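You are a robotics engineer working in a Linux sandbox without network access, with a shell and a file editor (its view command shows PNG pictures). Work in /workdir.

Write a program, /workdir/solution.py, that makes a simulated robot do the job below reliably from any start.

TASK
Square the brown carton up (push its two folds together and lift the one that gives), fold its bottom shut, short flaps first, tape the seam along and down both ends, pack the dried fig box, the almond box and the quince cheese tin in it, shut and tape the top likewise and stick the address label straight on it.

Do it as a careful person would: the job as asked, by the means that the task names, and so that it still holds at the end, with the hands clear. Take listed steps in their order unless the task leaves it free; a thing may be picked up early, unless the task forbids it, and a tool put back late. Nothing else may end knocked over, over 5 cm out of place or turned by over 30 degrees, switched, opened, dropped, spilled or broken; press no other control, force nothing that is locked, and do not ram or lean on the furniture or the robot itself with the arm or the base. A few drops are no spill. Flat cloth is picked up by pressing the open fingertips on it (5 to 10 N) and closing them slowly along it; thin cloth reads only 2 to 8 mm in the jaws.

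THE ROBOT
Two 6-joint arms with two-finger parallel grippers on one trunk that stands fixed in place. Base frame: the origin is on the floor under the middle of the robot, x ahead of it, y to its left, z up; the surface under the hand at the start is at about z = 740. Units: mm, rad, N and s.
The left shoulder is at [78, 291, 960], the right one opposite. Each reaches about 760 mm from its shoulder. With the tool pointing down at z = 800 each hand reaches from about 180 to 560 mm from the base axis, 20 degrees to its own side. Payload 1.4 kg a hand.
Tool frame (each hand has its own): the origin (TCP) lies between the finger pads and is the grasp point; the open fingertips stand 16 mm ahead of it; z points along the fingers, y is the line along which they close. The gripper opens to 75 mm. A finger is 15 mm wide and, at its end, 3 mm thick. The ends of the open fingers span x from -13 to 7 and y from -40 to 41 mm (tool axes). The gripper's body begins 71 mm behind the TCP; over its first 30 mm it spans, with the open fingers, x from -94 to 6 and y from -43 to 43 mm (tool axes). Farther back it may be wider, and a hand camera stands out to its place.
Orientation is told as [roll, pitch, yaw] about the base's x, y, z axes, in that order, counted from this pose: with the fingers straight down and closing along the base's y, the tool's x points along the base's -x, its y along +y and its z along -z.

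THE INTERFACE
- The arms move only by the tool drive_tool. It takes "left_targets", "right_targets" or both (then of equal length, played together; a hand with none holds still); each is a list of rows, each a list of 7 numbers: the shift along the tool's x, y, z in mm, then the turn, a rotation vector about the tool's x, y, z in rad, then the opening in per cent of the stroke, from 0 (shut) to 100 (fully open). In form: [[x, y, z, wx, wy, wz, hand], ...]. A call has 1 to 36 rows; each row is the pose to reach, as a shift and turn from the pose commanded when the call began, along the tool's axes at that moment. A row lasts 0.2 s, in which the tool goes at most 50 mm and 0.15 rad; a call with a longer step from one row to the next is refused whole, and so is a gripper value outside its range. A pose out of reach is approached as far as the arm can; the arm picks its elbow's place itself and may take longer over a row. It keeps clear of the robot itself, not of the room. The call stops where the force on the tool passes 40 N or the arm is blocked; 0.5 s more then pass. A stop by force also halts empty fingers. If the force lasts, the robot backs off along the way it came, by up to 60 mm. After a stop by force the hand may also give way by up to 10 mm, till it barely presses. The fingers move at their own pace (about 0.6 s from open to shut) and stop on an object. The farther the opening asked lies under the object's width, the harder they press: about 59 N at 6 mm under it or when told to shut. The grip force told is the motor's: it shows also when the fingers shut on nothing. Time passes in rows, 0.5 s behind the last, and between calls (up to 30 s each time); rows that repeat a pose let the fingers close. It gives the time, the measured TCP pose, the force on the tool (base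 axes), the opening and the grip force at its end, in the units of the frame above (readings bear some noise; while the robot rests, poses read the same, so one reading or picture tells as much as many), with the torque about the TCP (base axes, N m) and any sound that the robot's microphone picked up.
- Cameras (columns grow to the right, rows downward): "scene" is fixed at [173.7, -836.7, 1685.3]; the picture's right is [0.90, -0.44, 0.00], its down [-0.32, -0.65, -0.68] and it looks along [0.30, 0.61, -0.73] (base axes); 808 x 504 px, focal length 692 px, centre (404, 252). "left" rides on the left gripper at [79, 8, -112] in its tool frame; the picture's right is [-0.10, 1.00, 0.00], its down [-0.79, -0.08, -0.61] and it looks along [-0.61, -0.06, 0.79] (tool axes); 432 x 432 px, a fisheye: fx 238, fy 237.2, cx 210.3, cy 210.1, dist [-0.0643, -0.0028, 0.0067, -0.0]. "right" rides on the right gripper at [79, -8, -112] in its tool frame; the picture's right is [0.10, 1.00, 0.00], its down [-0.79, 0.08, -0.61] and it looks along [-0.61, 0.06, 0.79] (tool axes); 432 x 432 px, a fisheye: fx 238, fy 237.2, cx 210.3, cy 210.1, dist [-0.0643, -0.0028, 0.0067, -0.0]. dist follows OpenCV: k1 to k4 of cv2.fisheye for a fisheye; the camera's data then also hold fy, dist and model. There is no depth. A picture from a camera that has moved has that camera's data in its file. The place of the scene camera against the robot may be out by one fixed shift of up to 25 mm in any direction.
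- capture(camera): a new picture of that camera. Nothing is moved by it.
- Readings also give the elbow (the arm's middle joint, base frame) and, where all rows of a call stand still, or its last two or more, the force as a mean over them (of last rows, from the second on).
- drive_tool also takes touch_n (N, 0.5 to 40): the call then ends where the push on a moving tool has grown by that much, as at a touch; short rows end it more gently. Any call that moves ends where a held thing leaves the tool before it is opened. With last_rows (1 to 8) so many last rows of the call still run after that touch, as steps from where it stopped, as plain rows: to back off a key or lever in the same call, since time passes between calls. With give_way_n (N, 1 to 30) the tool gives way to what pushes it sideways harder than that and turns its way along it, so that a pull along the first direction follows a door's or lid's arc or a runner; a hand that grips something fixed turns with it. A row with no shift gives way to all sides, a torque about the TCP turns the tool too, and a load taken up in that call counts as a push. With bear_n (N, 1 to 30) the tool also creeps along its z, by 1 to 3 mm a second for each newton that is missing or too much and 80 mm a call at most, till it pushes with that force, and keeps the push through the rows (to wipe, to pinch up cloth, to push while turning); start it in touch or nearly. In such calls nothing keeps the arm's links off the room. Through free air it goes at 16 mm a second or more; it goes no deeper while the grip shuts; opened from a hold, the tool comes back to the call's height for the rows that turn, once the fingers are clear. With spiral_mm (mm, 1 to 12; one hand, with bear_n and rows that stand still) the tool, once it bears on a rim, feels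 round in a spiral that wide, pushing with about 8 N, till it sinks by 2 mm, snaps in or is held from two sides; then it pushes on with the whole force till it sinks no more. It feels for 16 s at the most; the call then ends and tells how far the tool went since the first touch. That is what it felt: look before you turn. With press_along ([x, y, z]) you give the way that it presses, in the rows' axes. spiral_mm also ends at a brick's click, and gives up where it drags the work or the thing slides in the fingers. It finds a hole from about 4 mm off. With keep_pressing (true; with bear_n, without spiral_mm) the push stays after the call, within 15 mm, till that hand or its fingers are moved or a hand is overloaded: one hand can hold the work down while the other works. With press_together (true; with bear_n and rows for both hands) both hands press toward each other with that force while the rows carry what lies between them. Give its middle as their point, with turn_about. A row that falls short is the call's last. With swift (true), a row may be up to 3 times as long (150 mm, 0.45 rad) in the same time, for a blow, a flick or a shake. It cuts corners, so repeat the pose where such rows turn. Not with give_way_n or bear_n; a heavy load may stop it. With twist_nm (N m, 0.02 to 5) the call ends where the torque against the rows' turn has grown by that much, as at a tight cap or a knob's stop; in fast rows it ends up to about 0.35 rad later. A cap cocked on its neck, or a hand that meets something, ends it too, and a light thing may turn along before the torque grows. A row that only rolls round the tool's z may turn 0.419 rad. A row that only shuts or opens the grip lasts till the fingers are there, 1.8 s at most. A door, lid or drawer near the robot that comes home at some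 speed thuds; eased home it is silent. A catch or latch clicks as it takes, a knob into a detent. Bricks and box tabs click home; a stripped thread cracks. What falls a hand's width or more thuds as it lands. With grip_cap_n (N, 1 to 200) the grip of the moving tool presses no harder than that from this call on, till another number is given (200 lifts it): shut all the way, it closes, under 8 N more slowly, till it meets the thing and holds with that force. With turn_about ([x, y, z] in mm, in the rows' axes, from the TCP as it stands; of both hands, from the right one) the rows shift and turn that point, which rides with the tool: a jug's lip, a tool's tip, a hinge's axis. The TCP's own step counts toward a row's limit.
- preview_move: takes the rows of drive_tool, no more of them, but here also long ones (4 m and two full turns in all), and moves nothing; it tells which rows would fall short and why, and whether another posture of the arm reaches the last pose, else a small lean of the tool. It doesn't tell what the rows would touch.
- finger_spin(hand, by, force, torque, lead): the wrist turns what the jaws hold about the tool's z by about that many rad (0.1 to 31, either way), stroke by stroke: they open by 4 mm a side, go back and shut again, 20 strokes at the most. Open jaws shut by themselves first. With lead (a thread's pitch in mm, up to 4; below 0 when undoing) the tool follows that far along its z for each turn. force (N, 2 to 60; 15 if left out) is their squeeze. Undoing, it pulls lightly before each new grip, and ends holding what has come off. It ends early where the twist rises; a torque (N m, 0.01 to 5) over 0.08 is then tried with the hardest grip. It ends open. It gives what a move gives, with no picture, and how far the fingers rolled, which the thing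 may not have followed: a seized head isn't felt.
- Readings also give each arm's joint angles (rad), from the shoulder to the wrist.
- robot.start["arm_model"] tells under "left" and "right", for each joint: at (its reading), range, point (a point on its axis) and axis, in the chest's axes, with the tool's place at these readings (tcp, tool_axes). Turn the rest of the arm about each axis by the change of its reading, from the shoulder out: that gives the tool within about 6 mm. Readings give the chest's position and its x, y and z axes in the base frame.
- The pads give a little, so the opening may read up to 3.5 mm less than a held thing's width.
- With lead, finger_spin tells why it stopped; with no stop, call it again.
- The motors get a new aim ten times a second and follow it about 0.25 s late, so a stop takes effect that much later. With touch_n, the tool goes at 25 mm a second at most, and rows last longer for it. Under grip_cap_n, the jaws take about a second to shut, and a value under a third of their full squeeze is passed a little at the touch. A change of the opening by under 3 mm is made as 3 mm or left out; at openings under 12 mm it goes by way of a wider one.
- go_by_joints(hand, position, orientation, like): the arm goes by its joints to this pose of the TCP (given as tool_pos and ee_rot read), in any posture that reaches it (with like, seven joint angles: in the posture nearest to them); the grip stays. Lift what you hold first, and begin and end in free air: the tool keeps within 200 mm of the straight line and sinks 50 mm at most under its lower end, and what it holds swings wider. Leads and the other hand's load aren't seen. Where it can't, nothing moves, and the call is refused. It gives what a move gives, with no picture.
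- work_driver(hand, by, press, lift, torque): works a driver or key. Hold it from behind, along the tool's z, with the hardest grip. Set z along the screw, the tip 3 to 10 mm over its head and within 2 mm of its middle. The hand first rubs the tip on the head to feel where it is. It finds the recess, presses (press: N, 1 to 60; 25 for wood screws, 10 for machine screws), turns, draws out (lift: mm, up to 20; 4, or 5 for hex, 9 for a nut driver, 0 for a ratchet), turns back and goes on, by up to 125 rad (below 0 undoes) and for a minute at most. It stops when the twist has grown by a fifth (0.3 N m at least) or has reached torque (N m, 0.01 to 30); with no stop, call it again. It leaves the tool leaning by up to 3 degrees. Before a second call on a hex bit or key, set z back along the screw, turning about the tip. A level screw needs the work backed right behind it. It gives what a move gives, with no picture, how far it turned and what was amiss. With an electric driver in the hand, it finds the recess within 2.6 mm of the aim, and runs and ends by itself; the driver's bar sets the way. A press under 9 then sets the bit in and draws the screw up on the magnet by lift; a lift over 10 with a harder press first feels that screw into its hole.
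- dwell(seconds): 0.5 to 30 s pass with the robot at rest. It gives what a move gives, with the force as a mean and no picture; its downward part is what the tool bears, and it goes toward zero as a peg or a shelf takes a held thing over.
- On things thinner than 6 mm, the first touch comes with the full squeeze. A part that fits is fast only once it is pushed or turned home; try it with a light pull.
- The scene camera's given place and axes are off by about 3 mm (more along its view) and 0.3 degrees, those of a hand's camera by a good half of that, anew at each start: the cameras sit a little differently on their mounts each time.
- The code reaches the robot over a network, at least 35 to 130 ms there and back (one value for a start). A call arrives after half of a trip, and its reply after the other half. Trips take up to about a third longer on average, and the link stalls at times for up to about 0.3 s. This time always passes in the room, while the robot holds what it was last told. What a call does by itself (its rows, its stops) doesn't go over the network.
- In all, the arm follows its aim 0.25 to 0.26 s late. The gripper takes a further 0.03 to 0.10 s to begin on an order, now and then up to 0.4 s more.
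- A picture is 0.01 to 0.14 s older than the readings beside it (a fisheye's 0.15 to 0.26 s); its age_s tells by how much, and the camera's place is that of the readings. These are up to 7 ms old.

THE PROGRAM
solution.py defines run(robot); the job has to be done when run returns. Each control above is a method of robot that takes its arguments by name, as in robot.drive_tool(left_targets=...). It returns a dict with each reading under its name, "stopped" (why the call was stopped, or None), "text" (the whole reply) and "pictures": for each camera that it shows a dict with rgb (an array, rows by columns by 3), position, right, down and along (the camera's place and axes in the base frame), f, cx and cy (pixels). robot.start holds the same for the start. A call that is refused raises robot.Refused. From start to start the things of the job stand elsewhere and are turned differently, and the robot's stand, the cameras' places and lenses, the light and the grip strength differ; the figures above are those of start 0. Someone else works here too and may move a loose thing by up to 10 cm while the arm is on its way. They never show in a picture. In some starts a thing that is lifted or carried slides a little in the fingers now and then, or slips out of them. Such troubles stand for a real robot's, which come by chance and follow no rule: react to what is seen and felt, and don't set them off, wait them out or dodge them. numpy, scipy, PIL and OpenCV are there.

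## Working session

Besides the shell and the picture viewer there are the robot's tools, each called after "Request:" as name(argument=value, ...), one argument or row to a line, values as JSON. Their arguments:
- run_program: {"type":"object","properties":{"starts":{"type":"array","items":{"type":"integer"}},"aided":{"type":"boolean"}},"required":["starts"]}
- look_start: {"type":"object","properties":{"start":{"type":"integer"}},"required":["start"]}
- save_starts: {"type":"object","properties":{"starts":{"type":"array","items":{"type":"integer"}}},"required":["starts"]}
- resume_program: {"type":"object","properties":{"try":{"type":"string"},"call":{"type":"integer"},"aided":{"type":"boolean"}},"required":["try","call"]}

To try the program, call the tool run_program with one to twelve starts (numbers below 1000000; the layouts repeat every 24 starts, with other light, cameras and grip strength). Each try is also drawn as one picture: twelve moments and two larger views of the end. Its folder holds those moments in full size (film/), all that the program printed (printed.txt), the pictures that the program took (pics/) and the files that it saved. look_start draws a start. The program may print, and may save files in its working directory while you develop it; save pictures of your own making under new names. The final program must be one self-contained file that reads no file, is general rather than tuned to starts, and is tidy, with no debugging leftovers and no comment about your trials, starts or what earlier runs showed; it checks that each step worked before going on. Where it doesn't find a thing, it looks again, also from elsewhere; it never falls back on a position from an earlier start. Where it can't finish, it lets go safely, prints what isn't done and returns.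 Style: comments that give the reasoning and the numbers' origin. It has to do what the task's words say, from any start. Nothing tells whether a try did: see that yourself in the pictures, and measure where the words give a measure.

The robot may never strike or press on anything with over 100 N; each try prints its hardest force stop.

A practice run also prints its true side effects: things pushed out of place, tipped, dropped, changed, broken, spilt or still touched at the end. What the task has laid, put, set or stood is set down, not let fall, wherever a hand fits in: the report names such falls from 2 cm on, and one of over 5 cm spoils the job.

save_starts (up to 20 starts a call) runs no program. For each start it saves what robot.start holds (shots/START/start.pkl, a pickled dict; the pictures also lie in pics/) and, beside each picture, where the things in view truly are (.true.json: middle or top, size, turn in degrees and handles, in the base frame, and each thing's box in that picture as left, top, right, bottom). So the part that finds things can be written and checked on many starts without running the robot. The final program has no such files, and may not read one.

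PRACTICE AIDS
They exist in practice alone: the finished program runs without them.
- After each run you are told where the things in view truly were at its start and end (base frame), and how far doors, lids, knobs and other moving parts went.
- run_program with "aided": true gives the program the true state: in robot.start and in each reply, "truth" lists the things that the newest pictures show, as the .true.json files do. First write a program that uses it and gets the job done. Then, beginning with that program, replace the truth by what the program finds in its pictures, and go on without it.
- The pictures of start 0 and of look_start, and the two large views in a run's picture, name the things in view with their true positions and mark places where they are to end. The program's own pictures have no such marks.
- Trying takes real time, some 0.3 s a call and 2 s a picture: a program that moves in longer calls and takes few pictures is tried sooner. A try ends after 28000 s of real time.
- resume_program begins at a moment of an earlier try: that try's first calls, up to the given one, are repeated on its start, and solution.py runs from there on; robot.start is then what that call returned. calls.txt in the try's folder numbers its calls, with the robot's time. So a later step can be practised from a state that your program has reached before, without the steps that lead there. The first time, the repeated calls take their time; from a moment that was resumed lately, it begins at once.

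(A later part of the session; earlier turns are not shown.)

```bash
cd /workdir && cat src/c_model.py src/d_eye.py
```

```text
# ---------------------------------------------------------------- the carton

# Measured in the pictures: length and width, the board, the flaps, and their creases' heights from the middle.
LONG, SHORT, BOARD, FLAP = 210.0, 150.0, 3.6, 75.0
CREASE = {'near': 55.5, 'left': 52.0, 'far': 55.5, 'right': 52.0}
WALLS = tuple(CREASE)
UP, LOW = 1, -1               # the two ends
SQUARE, FLAT = np.pi / 2, 2 * DEG
LID = 55.5 + BOARD / 2        # from the middle to the outside of the shut long flaps
RIM = 55.5 + FLAP             # from the middle to the edge of the open long flaps


class Carton:
    """Twelve boards. Its axes are the base's when it stands with its long side to the robot; p is its middle.

    skew is the angle at which the far wall has risen over the near one; flaps count inward from open.
    """

    def __init__(self, p, R, skew=SQUARE, flaps=None, taped=()):
        self.p, self.R, self.skew, self.taped = np.array(p, float), R, skew, taped
        self.flaps = dict(flaps or {(e, w): 0.0 for e in (UP, LOW) for w in WALLS})

    def but(self, **change):
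        return Carton(**{**self.__dict__, **change})

    def moved(self, xy, yaw):
        """The same carton elsewhere on the table."""
        return self.but(p=vec(*xy, self.p[2]), R=Rz(yaw - self.yaw) @ self.R)

    def raised(self, skew):
        """The lying carton at another skew, with the wall on the table staying where it is."""
        return self.but(skew=skew, p=self.p + self.wall('near')[0] - self.but(skew=skew).wall('near')[0])

    @property
    def yaw(self):
        return heading(self.R[:, 1]) - np.pi / 2

    def levelled(self):
        """The same carton resting truly on the table, as it does whatever a picture makes it seem."""
        up = self.R[:, abs(self.R[2]).argmax()]
        c = self.but(R=rot(np.cross(up * np.sign(up[2]), Z)) @ self.R)
        return c.but(p=c.p + Z * (TABLE - min(box.corners()[:, 2].min() for box in c.boxes())))

    def place(self, x, y, z):
        return self.p + self.R @ vec(x, y, z)

    def wall(self, name):
        """Middle, direction along it (leftward or away), outward normal and length of a wall."""
        rise = vec(np.sin(self.skew), -np.cos(self.skew), 0)
        sign = 1 if name in ('far', 'left') else -1
        if name in ('near', 'far'):
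            middle, along, out, length = rise * SHORT / 2, Y, X, LONG
        else:
            middle, along, out, length = Y * LONG / 2, rise, np.cross(Z, rise), SHORT
        return self.p + self.R @ (middle + out * BOARD / 2) * sign, self.R @ along, self.R @ out * sign, length

    def on_flap(self, name, angle, radius, lift=0.0, end=UP):
        """A point at this radius from the crease, `lift` off the flap's outer face, with the flap at this angle."""
        middle, _, out, _ = self.wall(name)
        up, c, s = self.R[:, 2] * end, np.cos(angle), np.sin(angle)
        return middle + up * CREASE[name] + (up * c - out * s) * radius + (out * c + up * s) * (lift + BOARD / 2)

    def panels(self):
        """The boards as boxes: first axis away from the carton's middle, second along the wall."""
        boxes = {}
        for name in WALLS:
            middle, along, out, length = self.wall(name)
            boxes[name] = Box(middle, np.column_stack([self.R[:, 2], along, out]), (2 * CREASE[name], length, BOARD))
            for end in (UP, LOW):
                up, c, s = self.R[:, 2] * end, np.cos(self.flaps[end, name]), np.sin(self.flaps[end, name])
                R = np.column_stack([up * c - out * s, along, out * c + up * s])
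                width = FLAP + BOARD * (end in self.taped)       # tape hides the gap between shut flaps
                boxes[end, name] = Box(middle + up * CREASE[name] + R[:, 0] * width / 2, R, (width, length - 6, BOARD))
        return boxes

    def boxes(self, without=()):
        return [box for name, box in self.panels().items() if name not in without]

    def bent(self, name, angle):
        return self.but(flaps={**self.flaps, (UP, name): angle})

    def sealed(self):
        return self.but(flaps={**self.flaps, **{(UP, wall): SQUARE for wall in WALLS}}, taped=(UP, *self.taped))


def standing(xy, yaw, shut_below):
    """A square carton with its upper end open, on its shut bottom or on the edges of its open flaps."""
    flaps = {(e, w): SQUARE * (e == LOW and shut_below) for e in (UP, LOW) for w in WALLS}
    return Carton(vec(*xy, TABLE + (LID if shut_below else RIM)), Rz(yaw), SQUARE, flaps, (LOW,) * shut_below)


# ---------------------------------------------------------------- pictures

BINS = 12                     # directions that edges are sorted by


class Picture:
    """A hand camera's picture. p and R are the camera's true place and its axes (right, down, along)."""

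    def __init__(self, data, arm, reading, balls):
        self.data, self.arm, self.hand, self.reading, self.known = data, arm, arm.hand, reading, {}
        self.p, self.R = p, R = self.place(arm.offset, arm.shift, arm.eye)
        light = cv2.GaussianBlur(data['rgb'].astype(np.float32), (0, 0), 0.8)
        red, green, blue = np.moveaxis(np.log(light + 6), -1, 0)
        self.tone = np.log(light.mean(2) + 12)
        self.redness, self.yellowness, self.bright = red - green, green - blue, light.max(2)
        # What the arms hide, and the corners beyond the lens's circle, are left out.
        hidden = np.zeros(self.tone.shape, np.uint8)
        for centre, uv, radius in zip(balls[0] - p, self.project(balls[0]), balls[1]):
            if centre @ R[:, 2] > 0.35 * norm(centre) and norm(centre) > 1.5 * radius + 20:
                cv2.circle(hidden, tuple(uv.astype(int).tolist()), int(data['f'] * (1.3 * radius + 1.5) / norm(centre) + 1), 1, -1)
        v, u = np.indices(hidden.shape)
        self.free = ((cv2.morphologyEx(hidden, cv2.MORPH_CLOSE, np.ones((15, 15))) == 0)
                     & (np.hypot(u - data['cx'], v - data['cy']) < 232))
        self.free[:3] = self.free[-3:] = self.free[:, :3] = self.free[:, -3:] = False

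    def place(self, offset, shift, eye):
        """The camera's pose if the joints, the arm's base and the camera's mount are out by this much."""
        p, R = fk(self.hand, self.reading + offset)
        return p + shift + R @ (self.arm.fixing[0] + eye[:3]), R @ rot(eye[3:]) @ self.arm.fixing[1]

    def bend(self, angle):
        return angle * np.polyval([*self.data['dist'][::-1], 1], angle * angle)

    def project(self, points):
        v, d = (points - self.p) @ self.R, self.data
        aside = np.maximum(np.hypot(v[..., 0], v[..., 1]), 1e-6)
        scale = self.bend(np.arctan2(aside, v[..., 2])) / aside
        return v[..., :2] * scale[..., None] * (d['f'], d['fy']) + (d['cx'], d['cy'])

    def onto(self, uv, height):
        """Where the pixels' rays meet a level plane."""
        d, angles = self.data, np.linspace(0, 1.5, 300)
        xy = (uv - vec(d['cx'], d['cy'])) / (d['f'], d['fy'])
        aside = np.maximum(np.linalg.norm(xy, axis=-1, keepdims=True), 1e-9)
        angle = np.interp(aside, self.bend(angles), angles)
        rays = np.concatenate([xy / aside * np.sin(angle), np.cos(angle)], -1) @ self.R.T
        return self.p + rays * (height - self.p[2]) / np.minimum(rays[..., 2:], -0.05)

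    def pixels(self, uv):
        return tuple(np.clip((uv[..., i] + 0.5).astype(int), 0, self.free.shape[1 - i] - 1) for i in (1, 0))

    def shows(self, points):
        return self.free[self.pixels(self.project(points))]

    def mask(self, colour):
        """The limits lie midway between the things' colours under many lights; the browns go by the table's own."""
        a, b = self.redness, self.yellowness
        red, yellow, bright = self.arm.wood
        gain = self.bright / bright
        return self.free & {
            'brown': lambda: (a > 0.05) & (a < 0.62) & (b > 0.17),
            'wood': lambda: (a > 0.55 * red) & (b > 0.4 * yellow),
            'card': lambda: (a > 0.45 * red) & (a < red) & (b > 0.5 * yellow) & (b < 0.92 * yellow) & (gain > 1.35),
            'yellow': lambda: (a > 0.05) & (a < red + 0.04) & (b > 0.8 * yellow) & (gain > 1.85),
            'green': lambda: (a < -0.03) & (b > 0.3),
            'purple': lambda: (a > 0.15) & (b < -0.15),
            'red': lambda: (a > 0.62) & (b > -0.1) & (b < a - 0.2),
            'white': lambda: (a > -0.2) & (a < 0.55 * red) & (b > -0.2) & (b < 0.5 * yellow) & (gain > 1.15)}[colour]()

    def table_colour(self):
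        """In a view of the table, the wood is the darker part of what is brown."""
        brown = self.mask('brown')
        low, high = np.percentile(self.bright[brown], (15, 45)) if brown.any() else (0, 0)
        wood = brown & (self.bright >= low) & (self.bright <= high)
        return [np.median(layer[wood]) for layer in (self.redness, self.yellowness, self.bright)] if wood.any() else self.arm.wood

    def blobs(self, colour):
        """Outlines of the patches of one colour, the largest first."""
        mask = cv2.morphologyEx(self.mask(colour).astype(np.uint8), cv2.MORPH_CLOSE, np.ones((3, 3)))
        outlines = cv2.findContours(mask, cv2.RETR_EXTERNAL, cv2.CHAIN_APPROX_NONE)[0]
        return sorted((o for o in outlines if cv2.contourArea(o) > 60), key=cv2.contourArea, reverse=True)

    def edges(self, colour):
        """The edge points beside a colour, and for each direction and pixel the nearest of them."""
        if colour not in self.known:
            self.known[colour] = self.find_edges(colour)
        return self.known[colour]

    def find_edges(self, colour):
        layers = [self.tone] + [0.7 * cv2.GaussianBlur(c, (0, 0), 0.7) for c in (self.redness, 0.5 * self.yellowness)]
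        slopes = np.array([[cv2.Sobel(c, cv2.CV_32F, i, 1 - i) / 8 for c in layers] for i in (1, 0)])
        du, dv = np.take_along_axis(slopes, np.hypot(*slopes).argmax(0)[None, None], 1)[:, 0]
        steep = np.hypot(du, dv)
        grain = max(float(np.median(steep[self.mask('brown') | (steep == steep.min())])), 0.005)
        ridge = cv2.Canny((du * 2e4).astype(np.int16), (dv * 2e4).astype(np.int16), 4e4 * grain, 7e4 * grain, L2gradient=True)
        if colour in ('brown', 'yellow'):
            beside = cv2.dilate(self.mask(colour).astype(np.uint8), np.ones((5, 5)))
        else:                 # only the patches' outlines count, not the print on them
            beside = cv2.drawContours(np.zeros_like(ridge), self.blobs(colour), -1, 1, 4)
        v, u = np.nonzero((ridge > 0) & (beside > 0) & self.free)
        across = np.column_stack([du[v, u], dv[v, u]]) / steep[v, u, None]
        before, after = (ndimage.map_coordinates(steep, [v + s * across[:, 1], u + s * across[:, 0]], order=1) for s in (-1, 1))
        peak = np.clip((after - before) / np.maximum(4 * steep[v, u] - 2 * (before + after), 1e-6), -0.7, 0.7)
        spots = np.vstack([(-1e3, -1e3), np.column_stack([u, v]) + across * peak[:, None]])
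        nearest = np.zeros((BINS,) + ridge.shape, np.int32)
        for k in range(BINS):
            members = np.nonzero(abs(wrap(np.arctan2(across[:, 1], across[:, 0]) - k * np.pi / BINS, np.pi)) < 0.33)[0]
            sheet = np.ones_like(ridge)
            sheet[v[members], u[members]] = 0
            labels = cv2.distanceTransformWithLabels(sheet, cv2.DIST_L2, 5, labelType=cv2.DIST_LABEL_PIXEL)[1]
            nearest[k] = np.r_[0, members + 1][labels]
        return spots, nearest

    def misses(self, colour, uv, normal):
        """From each pixel to the nearest edge of its direction: the way across the edge, and the squared distance."""
        spots, nearest = self.edges(colour)
        bins = np.round(np.arctan2(normal[..., 1], normal[..., 0]) * BINS / np.pi).astype(int) % BINS
        way = spots[nearest[(bins, *self.pixels(uv))]] - uv
        across = way[..., 0] * normal[..., 0] + way[..., 1] * normal[..., 1]
        return across, 0.85 * across ** 2 + 0.15 * (way[..., 0] ** 2 + way[..., 1] ** 2)

    def trace(self, points, tangents):
        """Pixels of edge points, the edges' normals there, and weights that are less for foreshortened edges."""
        uv = self.project(points)
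        step = self.project(points + 0.1 * tangents) - uv
        length = np.maximum(np.hypot(step[..., 0], step[..., 1]), 1e-9)
        return uv, step[..., ::-1] * (-1, 1) / length[..., None], np.minimum(length * 2, 1) * self.free[self.pixels(uv)]


def cast(origin, rays, boxes):
    """How far each ray goes till it meets a box, and that face's normal."""
    far, normal = np.full(len(rays), 1e4), np.zeros_like(rays)
    for box in boxes:
        o, d = (origin - box.centre) @ box.R, rays @ box.R + 1e-12
        enter = -o / d - box.half / abs(d)
        t = enter.max(1)
        hit = np.nonzero((t < (-o / d + box.half / abs(d)).min(1)) & (t > 0) & (t < far))[0]
        far[hit], normal[hit] = t[hit], box.R.T[enter[hit].argmax(1)]
    return far, normal


def visible(picture, colour, points, tangents, solids):
    """Which edge points show: those on the outline, and on the carton also where faces meet or overlap."""
    seen = picture.shows(points)
    if not solids:
        return seen
    index = np.nonzero(seen)[0]
    sight = points[index] - picture.p
    aside = np.cross(sight, tangents[index])
    aside *= 0.5 / np.maximum(np.linalg.norm(aside, axis=1, keepdims=True), 1e-9)
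    reach = np.linalg.norm(sight, axis=1)
    (a, face_a), (b, face_b) = (cast(picture.p, (sight + s * aside) / reach[:, None], solids) for s in (1, -1))
    edge = (abs((face_a * face_b).sum(1)) < 0.97) | (abs(a - b) > 5) if colour == 'brown' else abs(a - b) > 1e3
    seen[index] = edge & (abs(np.minimum(a, b) - reach) < 2) | (np.minimum(a, b) > 5e3)
    return seen


def box_shape(boxes):
    """A shape is its edge points, the steps between them, and the solids that hide some of them."""
    points, tangents = [], []
    for box in boxes:
        for axis in np.nonzero(box.half > 5)[0]:
            count = int(box.half[axis] / 3.5)
            ends = box.half * np.roll([(0, 1, 1), (0, 1, -1), (0, -1, 1), (0, -1, -1)], axis, 1) @ box.R.T
            step = box.R[:, axis] * 2 * box.half[axis] / count
            points.append((box.centre + ends[:, None] + np.outer(np.arange(count) + (1 - count) / 2, step)).reshape(-1, 3))
            tangents.append(np.broadcast_to(step, (4 * count, 3)))
    return np.vstack(points), np.vstack(tangents), boxes


def sweep(picture, colour, shape, pivot, reach, turn, step, count=3):
    """The best few shifts on the table and turns about the pivot, of a grid that goes this far each way."""
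    points, tangents, solids = shape
    seen = np.nonzero(visible(picture, colour, points, tangents, solids) | ~picture.shows(points) & (reach > 60))[0]
    seen = seen[::len(seen) // 90 + 1]
    points, tangents = points[seen] - pivot, tangents[seen]
    if len(seen) < 5:
        return [np.zeros(3)]
    line = np.arange(-(reach // step), reach // step + 1) * step
    shifts = np.array([(x, y, 0) for x in line for y in line])
    yaws = np.linspace(-turn, turn, 2 * int(turn * np.linalg.norm(points[:, :2], axis=1).mean() / step / 1.4) + 1)
    blur = 0.6 * step * picture.data['f'] / norm(pivot - picture.p)
    scores = []
    for yaw in yaws * (len(yaws) > 1):
        uv, normal, weight = picture.trace(pivot + points @ Rz(yaw).T + shifts[:, None], tangents @ Rz(yaw).T)
        scores.append((weight * (np.exp(-picture.misses(colour, uv, normal)[1] / (2 * blur ** 2)) - 0.25)).sum(1))
    scores = np.reshape(scores, (len(yaws), len(line), len(line)))
    peaks = np.argwhere(scores == ndimage.maximum_filter(scores, 3))
    peaks = peaks[np.argsort(-scores[tuple(peaks.T)])[:count]]
    return [vec(line[i], line[j], yaws[k] * (len(yaws) > 1)) for k, i, j in peaks]


def refine(picture, colour, shape, x, spread, blur=4.0, tries=6):
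    """Fits the numbers x of shape(x) to the picture's edges; spread is how far each may well be off.

    Returns them with their covariance, the length of edge that was matched, and its share of all that should show.
    """
    x, spread, rng = np.array(x, float), np.asarray(spread, float), np.random.default_rng(0)
    moved = np.zeros(len(x))
    for blurs, count in ((np.geomspace(blur, 0.9, 7), tries), ((1.2, 0.9, 0.7, 0.7), 1)):
        points, tangents, solids = shape(x + moved * spread)
        seen = visible(picture, colour, points, tangents, solids)
        uv, normal, weight = picture.trace(points[seen], tangents[seen])
        slope = np.stack([picture.project(shape(x + (moved + e) * spread)[0][seen]) - uv
                          for e in np.eye(len(x)) * 0.01], -1) * 100
        pull = np.einsum('ni,nik->nk', normal, slope)
        # The boards' double edges can be mistaken for each other, so several nearby guesses are followed down.
        stiffness = np.maximum(np.sqrt((pull ** 2 * weight[:, None]).sum(0) / max(weight.sum(), 1)), 1e-9)
        steps = rng.normal(size=(count, len(x))) * np.minimum(0.6, blur / 2 / stiffness) * (np.arange(count) > 0)[:, None]
        for width in blurs:
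            across, miss = picture.misses(colour, uv + np.einsum('nik,ck->cni', slope, steps), normal)
            match = weight * np.exp(-miss / (2 * width ** 2))
            trust = match / (8 * width ** 2)              # neighbouring points do not err independently
            normals = np.einsum('cn,nj,nk->cjk', trust, pull, pull, optimize=True) + np.eye(len(x))
            steps = steps + np.linalg.solve(normals, ((trust * across) @ pull - moved - steps)[..., None])[..., 0]
        best = np.argmax(match.sum(1) / 8 - ((moved + steps) ** 2).sum(1) / 2)
        moved = moved + steps[best]
    matched = float(weight @ (miss[best] < 1.5))
    return Fit(x + moved * spread, np.linalg.inv(normals[best]) * np.outer(spread, spread), matched,
               matched / max(weight.sum(), 1))


class Fit:
    def __init__(self, x, covariance, matched, share):
        self.x, self.covariance, self.matched, self.share = x, covariance, matched, share
        self.score = matched * (1 - 0.3 / max(share, 1e-3))      # three edge points in ten match by chance
```

```bash
cd /workdir && cat src/e_find.py src/f_look.py
```

```text
# ---------------------------------------------------------------- finding things

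GOODS = {'fig': vec(100, 52, 36), 'almond': vec(85, 50, 34), 'tin': vec(52, 52, 44)}
LABEL = vec(114, 76, 0.2)


def ring(radius, height, count=36):
    out = Rz(np.arange(count) * 2 * np.pi / count)
    return out[..., 0] * radius + Z * height, out[..., 1] * radius * 2 * np.pi / count, []


def lines(*corners):
    """The edge points of a run of straight lines."""
    legs = [(a, b, int(norm(b - a) / 7)) for a, b in zip(corners, corners[1:])]
    return (np.vstack([a + np.outer((np.arange(n) + 0.5) / n, b - a) for a, b, n in legs]),
            np.vstack([np.tile((b - a) / n, (n, 1)) for a, b, n in legs]), [])


def solid(centre, size):
    return box_shape([Box(centre, np.eye(3), size)])


def joined(*shapes):
    points, tangents, solids = zip(*shapes)
    return np.vstack(points), np.vstack(tangents), sum(solids, [])


def placed(shape, p, R):
    return p + shape[0] @ R.T, shape[1] @ R.T, [Box(p + R @ b.centre, R @ b.R, 2 * b.half) for b in shape[2]]


class Kind:
    """A thing's colour and outline in its own frame, the height of that frame as it stands, and the room it takes."""

    def __init__(self, colour, shape, height, turn, room):
        self.colour, self.shape, self.height, self.turn, self.room = colour, shape, TABLE + height, turn, room


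# Sizes as measured in the pictures. `turn` is how far each way a thing has to be turned to try all its poses. The
# label's x points from its free end into the feeder; the gun's frame lies in its hub, with x to its front and z up.
KINDS = {
    'fig': Kind('purple', solid(NOTHING, GOODS['fig']), 18, SQUARE, (NOTHING, GOODS['fig'])),
    'almond': Kind('green', solid(NOTHING, GOODS['almond']), 17, SQUARE, (NOTHING, GOODS['almond'])),
    'tin': Kind('yellow', ring(26, 22, 24), 22, 0, (NOTHING, GOODS['tin'])),
    'label': Kind('white', lines(*(LABEL * (x, y, 0) / 2 for x, y in ((1, 1), (1, -1), (-1, -1), (-1, 1), (1, 1)))),
                  75, SQUARE, (vec(14, 0, -36), (144, 120, 78))),
    'gun': Kind('red', joined(ring(37.5, 25), solid(vec(-125, -27.5, 0), (130, 22, 30))), 29, np.pi,
                (vec(-36.5, -10.5, 0), (310, 130, 58))),
    'leaflet': Kind('white', lines(vec(45, 210, 90), vec(0, 210, 0), vec(0, -210, 0), vec(45, -210, 90)), 1, 0.7,
                    (vec(97, 0, 132), (194, 420, 266))),
}


class Thing(Box):
    """The room that a thing on the table takes up, with the place p and the yaw of its own frame."""

    def __init__(self, name, p, yaw):
        centre, size = KINDS[name].room
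        super().__init__(p + Rz(yaw) @ centre, Rz(yaw), size)
        self.name, self.p, self.yaw = name, p, yaw

    def at(self, p, yaw):
        return Thing(self.name, p, yaw)


def fit_thing(picture, name, p, R, spread=(6, 6, 1.5, 0.005, 0.005, 0.12), blur=4.0):
    kind = KINDS[name]
    fit = refine(picture, kind.colour, lambda x: placed(kind.shape, p + x[:3], rot(x[3:]) @ R), np.zeros(6), spread, blur)
    fit.pose = p + fit.x[:3], rot(fit.x[3:]) @ R
    return fit


def guesses(picture, name):
    """Poses of a thing on the table that roughly explain the patches of its colour."""
    kind = KINDS[name]
    if name == 'leaflet':     # it runs into the wall's white, so all of the table's back is searched
        starts = [(vec(750, 0, kind.height), 260, 20)]
    else:
        top = kind.height + kind.shape[0][:, 2].mean()
        patches = [picture.onto(outline[::3, 0], top) for outline in picture.blobs(kind.colour)[:8]]
        starts = [(vec(*patch.mean(0)[:2], kind.height), 15, 5) for patch in patches
                  if 30 < np.ptp(patch, axis=0).max() < 190 and norm(patch.mean(0)[:2]) < 1000][:4]
    return [(p + vec(*x[:2], 0), Rz(x[2])) for p, reach, step in starts
            for x in sweep(picture, kind.colour, placed(kind.shape, p, np.eye(3)), p, reach, kind.turn, step, 2)]


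def locate(pictures, name, last=None):
    """The thing where the pictures agree best, or None. last is where it was seen before."""
    kind = KINDS[name]
    known = [(vec(*last.p[:2], kind.height), last.R)] if last else []
    fits = [fit_thing(picture, name, *pose, blur=5) for picture in pictures for pose in known + guesses(picture, name)]
    fits = [fit for fit in fits if fit.matched > 0.3 * len(kind.shape[0]) / (3 if kind.shape[2] else 1) and fit.share > 0.6]
    if not fits:
        return None
    agree = lambda a: [b for b in fits if norm(a.pose[0] - b.pose[0]) < 15]
    best = max(max(map(agree, fits), key=lambda group: sum(fit.score for fit in group)), key=lambda fit: fit.score)
    p, yaw = best.pose[0], heading(best.pose[1][:, 0])
    return Thing(name, p, yaw if name == 'gun' else wrap(yaw, np.pi))


def lying_flat(xy, yaw):
    """At yaw 0 the fold that gives is on the right, and the flaps of the end UP point to the robot."""
    return Carton(vec(*xy, TABLE + BOARD + SHORT / 2 * np.sin(FLAT)), Rz(yaw) @ Ry(-SQUARE), FLAT)


def fit_carton(picture, c, spread, blur=4.0):
    """spread: shift and turn, then the skew and the four upper flaps if they are to be fitted too."""
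    def changed(x):
        x = np.r_[x, np.zeros(11 - len(x))]
        return Carton(c.p + x[:3], rot(x[3:6]) @ c.R, c.skew + x[6],
                      {**c.flaps, **{(UP, w): c.flaps[UP, w] + a for w, a in zip(WALLS, x[7:])}}, c.taped)

    fit = refine(picture, 'brown', lambda x: box_shape(changed(x).boxes()), np.zeros(len(spread)), spread, blur)
    fit.carton = changed(fit.x)
    return fit


def search_carton(picture, c, reach, turn, step, spread, count=3):
    """The best fit among the poses that a grid around c suggests."""
    grid = sweep(picture, 'brown', box_shape(c.boxes()), c.p, reach, turn, step, count)
    blur = 0.6 * step * picture.data['f'] / norm(c.p - picture.p)
    return max((fit_carton(picture, c.but(p=c.p + vec(*x[:2], 0), R=Rz(x[2]) @ c.R), spread, max(blur, 3)) for x in grid),
               key=lambda fit: fit.score)


def swing(sightings, wall):
    """The angle of this upper flap that best fits the pictures, each of which comes with the carton as it shows it."""
    def score(picture, c, angle):
        points, tangents, flap = box_shape([c.bent(wall, angle).panels()[UP, wall]])
        seen = visible(picture, 'brown', points, tangents, c.boxes([(UP, wall)]) + flap)
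        uv, normal, weight = picture.trace(points[seen], tangents[seen])
        return weight @ (np.exp(-picture.misses('brown', uv, normal)[1] / 8) - 0.35) - 2 * abs(angle - c.flaps[UP, wall])

    return max(np.arange(-15, 160, 3) * DEG, key=lambda angle: sum(score(*sighting, angle) for sighting in sightings))


def refit(picture, c):
    return fit_carton(picture, c, np.multiply(leeway(c, 0.06, 0.06), 0.6), 3)


def leeway(c, skew, flaps):
    """How far the carton may be off when it was last seen or set down. A shut or flat one keeps its shape."""
    rigid = min(c.flaps[UP, w] for w in WALLS) > 85 * DEG or c.skew < 2 * FLAT
    return [6, 6, 2, 0.012, 0.012, 0.04] + ([] if rigid else [skew] + [flaps] * 4)


def carton_near(picture, c):
    """The carton in a close view, or None if it is not about where and as it was."""
    fit = fit_carton(picture, c.levelled(), leeway(c, 0.015, 0.03), 6)
    return fit if fit.matched > 50 and fit.share > 0.6 else None


def carton_in(picture, c, flaps=()):
    """The carton in a view of all of it, up to 11 cm from c, or None. The named flaps may stand at any angle."""
    c, shapes = c.levelled(), []
    if max(c.flaps.values()) < 60 * DEG:      # till a flap is folded in, nothing holds it square
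        shapes = ([c.but(skew=skew * DEG) for skew in (72, 84, 96)] if c.R[2, 2] > 0.7 else
                  [c.raised(skew * DEG) for skew in (2, 25, 45, 65, 85)])
    fit = max((fit_carton(picture, k, leeway(k, 0.06, 0.06), 6) for k in [c] + shapes), key=lambda fit: fit.score)
    if fit.share < 0.72:
        wide = max((search_carton(picture, k, 110, 0.6, 10, leeway(k, 0.1, 0.06)) for k in [c] + shapes[1::3]),
                   key=lambda fit: fit.score)
        fit = wide if wide.score > 1.15 * max(fit.score, 0) + 5 else fit
    for wall in sorted(flaps):
        fit = refit(picture, fit.carton.bent(wall, swing([(picture, fit.carton)], wall)))
    return fit if fit.matched > 70 and fit.share > 0.55 else None


# ---------------------------------------------------------------- calibration

# How far the readings are out, as found on the flat carton: joints, the arm's base, the camera's mount. The last
# row is what no such constant explains, and differs from posture to posture.
ERRORS = np.r_[vec(0.8, 0.8, 0.8, 4, 1.8, 1.8) * DEG, [10] * 3, [1.5] * 3, [0.2 * DEG] * 3]
SCATTER = vec(0.1, 0.12, 0.12, 0.2, 0.15, 0.12) * DEG
ROUGH = vec(15, 15, 15, 0.07, 0.07, 0.07)


CELL = 10
CELLS = np.moveaxis(np.mgrid[100:900:CELL, -900:900:CELL, TABLE:TABLE + 1], 0, -1)[:, :, 0]


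def plan_view(pictures, colour):
    """For each cell of the table: the pictures that show this colour there, less those that show another."""
    votes = np.zeros(CELLS.shape[:2], np.float32)
    for picture in pictures:
        pixels = picture.pixels(picture.project(CELLS))
        steep = np.linalg.norm(CELLS - picture.p, axis=-1) < 3 * (picture.p[2] - TABLE)
        votes += (2.0 * picture.mask(colour)[pixels] - 1) * picture.free[pixels] * steep
    return votes


def flat_guess(pictures):
    """The flat carton's outline laid over the plan view where it covers most card."""
    votes, best = np.clip(plan_view(pictures, 'card'), -1, 1), []
    near = np.moveaxis(np.mgrid[-23:24, -23:24, 0:1], 0, -1)[:, :, 0] * CELL
    for yaw in np.arange(0, 180, 5) * DEG:
        inside = Box(NOTHING, Rz(yaw), (2 * RIM, LONG + SHORT, 1)).distance(near) < 0
        cover = cv2.filter2D(votes, -1, inside.astype(np.float32), borderType=cv2.BORDER_CONSTANT)
        best.append((cover.max(), yaw, CELLS.reshape(-1, 3)[cover.argmax()]))
    cover, yaw, p = max(best, key=lambda item: item[0])
    return lying_flat(p[:2], yaw) if cover > 200 else None


def table_top(pictures):
    """The robot stands square to the table, so its edges are where the rows and columns of wooden cells end."""
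    wood = plan_view(pictures, 'wood') > 1
    x = CELLS[wood.sum(1) > 25, 0, 0]
    y = CELLS[0, wood[CELLS[:, 0, 0] < 600].sum(0) > 6, 1]
    return Box(((x.min() + 1000) / 2, (y.min() + y.max()) / 2, TABLE), np.eye(3), (1000 - x.min(), np.ptp(y), 2000))


def good(fits):
    return [(picture, fit) for picture, fit in fits if fit.matched > 50 and fit.share > 0.5]


def calibrate(arms, sightings):
    """Finds both arms' reading errors from the flat carton's seeming poses. Returns it, and each picture's misfit."""
    whiten = []
    for picture, fit in sightings:
        _, _, points, turns = chain(picture.hand, picture.reading)
        moves = np.c_[np.cross(turns, fit.carton.p - points), turns].T * SCATTER
        whiten.append(np.linalg.inv(np.linalg.cholesky(
            fit.covariance + moves @ moves.T + np.diag([0.5] * 3 + [3e-6] * 3))))
    first = max(sightings, key=lambda sighting: sighting[1].score)[1].carton

    def unpack(x):
        errors = {h: np.split(e * ERRORS, (6, 9)) for h, e in zip(HANDS, x[:30].reshape(2, 15))}
        return errors, lying_flat(first.p[:2] + 30 * x[30:32], first.yaw + 0.1 * x[32])

    def misfit(x):
        errors, c = unpack(x)
        rows = []
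        for (picture, fit), W in zip(sightings, whiten):
            p, R = picture.place(*errors[picture.hand])
            turn = picture.R @ R.T
            rows.append(W @ np.r_[picture.p + turn @ (c.p - p) - fit.carton.p, cv2.Rodrigues(turn @ c.R @ fit.carton.R.T)[0][:, 0]])
        return np.array(rows)

    x, trust = np.zeros(33), np.ones((len(sightings), 1))
    for _ in range(3):        # a picture that was fitted wrongly loses its weight
        x = least_squares(lambda x: np.r_[(misfit(x) * trust).ravel(), x[:30]], x, max_nfev=4).x
        off = np.sqrt((misfit(x) ** 2).mean(1, keepdims=True))
        trust = 1 / (1 + (off / max(2 * np.median(off), 2)) ** 2)
    errors, c = unpack(x)
    for hand in HANDS:
        arms[hand].offset, arms[hand].shift, arms[hand].eye = errors[hand]
    return c, off[:, 0]


def calibrate_on_carton(arms, pictures):
    """Calibrates both arms on the flat carton and returns it, or None if a hand has not seen enough of it."""
    guess = {h: flat_guess([picture for picture in pictures if picture.hand == h]) for h in HANDS}
    if None in guess.values():
        return None
    # Only the slots between its flaps tell one end from the other, so all pictures decide that together.
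    yaw = {h: guess['right'].yaw + wrap(guess[h].yaw - guess['right'].yaw, np.pi) for h in HANDS}
    twins = [[(picture, search_carton(picture, lying_flat(guess[picture.hand].p[:2], yaw[picture.hand] + turn),
                                      40, 0.1, 10, ROUGH, 2)) for picture in pictures] for turn in (0, np.pi)]
    sightings = good(max(twins, key=lambda fits: sum(max(fit.score, 0) for _, fit in fits)))
    for spread in (ROUGH / 4, None):
        if min(sum(picture.hand == h for picture, _ in sightings) for h in HANDS) < 3:
            return None
        c, off = calibrate(arms, sightings)
        for picture in pictures:
            picture.p, picture.R = picture.place(picture.arm.offset, picture.arm.shift, picture.arm.eye)
        if spread is not None:
            sightings = good([(picture, fit_carton(picture, c, spread, 5)) for picture in pictures])
    return c if np.median(off) < 2 else None


# ---------------------------------------------------------------- looking

# Postures that see the table's middle with each joint at widely different angles, which tells their errors apart.
# The last one looks at the arm's own side.
SURVEY = np.array([[0.81, 0.85, 0.87, 1.3, 1.89, 0.57], [0.05, -0.24, 2.65, 0.05, 0.96, 1.11],
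                   [0.08, 0.9, 1.1, 1.32, 0.95, 1.65], [0.13, 0.53, 1.26, 1.32, 0.96, -1.5],
                   [1.04, 0.29, 2.01, 0.54, 2.02, -1.7], [1.14, 0.45, 1.91, 1.12, 2.49, -0.48],
                   [-0.15, 0.0, 1.75, 1.0, 1.5, 0.0]])
OWNER = {'fig': 'left', 'almond': 'left', 'label': 'left', 'leaflet': 'right', 'tin': 'right', 'gun': 'right'}


def snap(rig, hand, of_held=False):
    """A picture from where the hand is. What the hands hold is masked out, unless the picture is of that."""
    arm, data = rig.arm[hand], rig.robot.capture(camera=hand)['pictures'][hand]
    R = camera_axes(data) @ arm.fixing[1].T
    reading = ik(hand, data['position'] - R @ arm.fixing[0], R)[0] - PLAY * arm.sense
    balls = [(*arm_balls(h, rig.posture(h), rig.opening(h), None if of_held else rig.arm[h].held), rig.arm[h].shift) for h in HANDS]
    return Picture(data, arm, reading, (np.vstack([c + shift for c, _, shift in balls]), np.concatenate([r for _, r, _ in balls])))


def view(rig, hand, target, side, distance):
    """A picture of the target, from as near to this side and distance as the arm allows."""
    # The fingers fill the lower half of the picture, so the target is put 20 degrees above its middle.
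    arm, sight = rig.arm[hand], vec(-np.sin(18 * DEG), 0, np.cos(18 * DEG))
    wish = axes(-unit(side), Z + 0.3 * unit(mount(hand) - target) * vec(1, 1, 0))
    gap = arm.gap if arm.width else OPEN

    def plan(a, b, roll, scale):
        ray = wish @ rot(vec(a, b, 0)) @ Rz(roll)
        R = ray @ axes(sight, X).T
        return [to(target - ray[:, 2] * distance * scale - R @ arm.fixing[0], R, gap)]

    options = [(np.hypot(a, b) / 120 + abs(roll) / 900 + abs(scale - 1), a * DEG, b * DEG, roll * DEG, scale)
               for a, b, roll, scale in product(range(-45, 46, 15), range(-45, 46, 15), range(-180, 180, 45), (1, 0.8, 1.2))]
    rig.travel(hand, *plan(*rig.choose(hand, options, plan, rig.room(), gap, room=25)[1]))
    rig.wait(0.5)
    return snap(rig, hand)


def survey(rig):
    """Calibrates the arms and finds everything. Till then the hands keep above 90 mm and away from the back."""
    rig.things = {'low': Box((600, 0, TABLE), np.eye(3), (900, 1400, 180)), 'back': Box((900, 0, 800), np.eye(3), (520, 1400, 460))}
    rig.travel('left', to(*fk('left', SURVEY[-1])))
    for aside in (0, 0.2, -0.2):
        pictures = []
        for hand in ('right', 'left'):
            for q in SURVEY:
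                rig.travel(hand, to(*rig.arm[hand].pose(q + vec(aside, 0, 0, 0, 0, 0)), OPEN))
                rig.wait(0.5)
                pictures.append(snap(rig, hand))
            rig.arm[hand].wood = np.median([picture.table_colour() for picture in pictures[-len(SURVEY):]], 0)
        rig.carton = calibrate_on_carton(rig.arm, pictures)
        for hand in HANDS:
            rig.arm[hand].aim = rig.at(hand)
        if rig.carton:
            break
    else:
        raise GiveUp('the flat carton was not found')
    rig.table = table_top(pictures)
    found = {name: locate([picture for picture in pictures if picture.hand == OWNER[name]], name) for name in KINDS}
    for name in KINDS:
        found[name] = found[name] or locate([picture for picture in pictures if picture.hand != OWNER[name]], name)
        if not found[name] and name != 'leaflet':
            found[name] = search(rig, OWNER[name], name, vec(480, 300 * SIDE[OWNER[name]], TABLE))
    found['leaflet'] = found['leaflet'] or rig.things['back']
    rig.things = found


def search(rig, hand, name, near):
    """Looks for a thing from above this place, then over the rest of the table."""
    side = SIDE[hand]
    for target in (near, vec(400, 400 * side, TABLE), vec(620, 300 * side, TABLE), vec(480, 0, TABLE)):
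        thing = locate([view(rig, hand, target, vec(-0.3, 0, 1), 290)], name)
        if thing:
            return thing
    raise GiveUp(f'the {name} was not found')


def find(rig, hand, name):
    """Finds a thing anew from where the hand is. The step begins again if it no longer lies as planned for."""
    last = rig.things[name]
    thing = locate([snap(rig, hand)], name, last)
    if not thing:
        way = to(*rig.arm[hand].aim, rig.arm[hand].gap)
        thing = search(rig, hand, name, last.p)
    else:
        way = None
    turn = 0 if name == 'tin' else wrap(thing.yaw - last.yaw, 2 * np.pi if name == 'gun' else np.pi)
    rig.things[name] = thing.at(thing.p, last.yaw + turn)
    if norm(thing.p - last.p) > 20 or abs(turn) > 12 * DEG:
        raise Retry(f'the {name} keeps being moved')
    if way:
        rig.come(hand, way)
    return rig.things[name]


def look(rig, hand):
    """Finds the carton anew. A flap that is seen face on does not show its angle, so bent flaps take two views."""
    c, sightings = rig.carton, []
    for side in (vec(-0.45, 0.8 * SIDE[hand], 0.75), vec(-0.7, 0.1 * SIDE[hand], 1), vec(0, SIDE[hand], 0.7)):
        picture = view(rig, hand, c.p + 20 * Z, side, 360)
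        fit = carton_in(picture, c, rig.touched) or fallen(picture, c)
        if fit:
            rig.carton = fit.carton
            sightings.append((picture, fit.carton.but(flaps=c.flaps)))
        if len(sightings) > bool(rig.touched):
            break
    if not sightings:
        raise GiveUp('the carton was not found again')
    for wall in sorted(rig.touched):
        rig.carton = rig.carton.bent(wall, swing(sightings, wall))
        sightings = [(picture, k.but(flaps=rig.carton.flaps)) for picture, k in sightings]
    for picture, k in sightings[::-1] if rig.touched else ():
        rig.carton = refit(picture, k.but(flaps=rig.carton.flaps)).carton
    rig.touched = set()
    return rig.carton


def fallen(picture, c):
    """The carton in a picture if it has tipped over a long side, or None."""
    spread = [6, 6, 2, 0.012, 0.012, 0.04]
    turned = [c.but(R=c.R @ Ry(turn)).levelled() for turn in (SQUARE, -SQUARE, np.pi)]
    fit = max((search_carton(picture, k, 160, 0.6, 12, spread) for k in turned), key=lambda fit: fit.score)
    return fit if fit.matched > 60 and fit.share > 0.65 else None


def confirm(rig, hand):
    """The last look before a touch, from where the hand is: its camera then errs as its fingertips do.

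    The step begins again if the carton no longer stands as planned for.
    """
    before, way = rig.carton, to(*rig.arm[hand].aim, rig.arm[hand].gap)
    fit = carton_near(snap(rig, hand), before)
    c = rig.carton = fit.carton if fit else look(rig, hand)
    if norm(c.p - before.p) > 20 or norm(rotvec(c.R @ before.R.T)) > 8 * DEG:
        raise Retry('the carton keeps being moved')
    if not fit:
        rig.come(hand, way)
    return c
```

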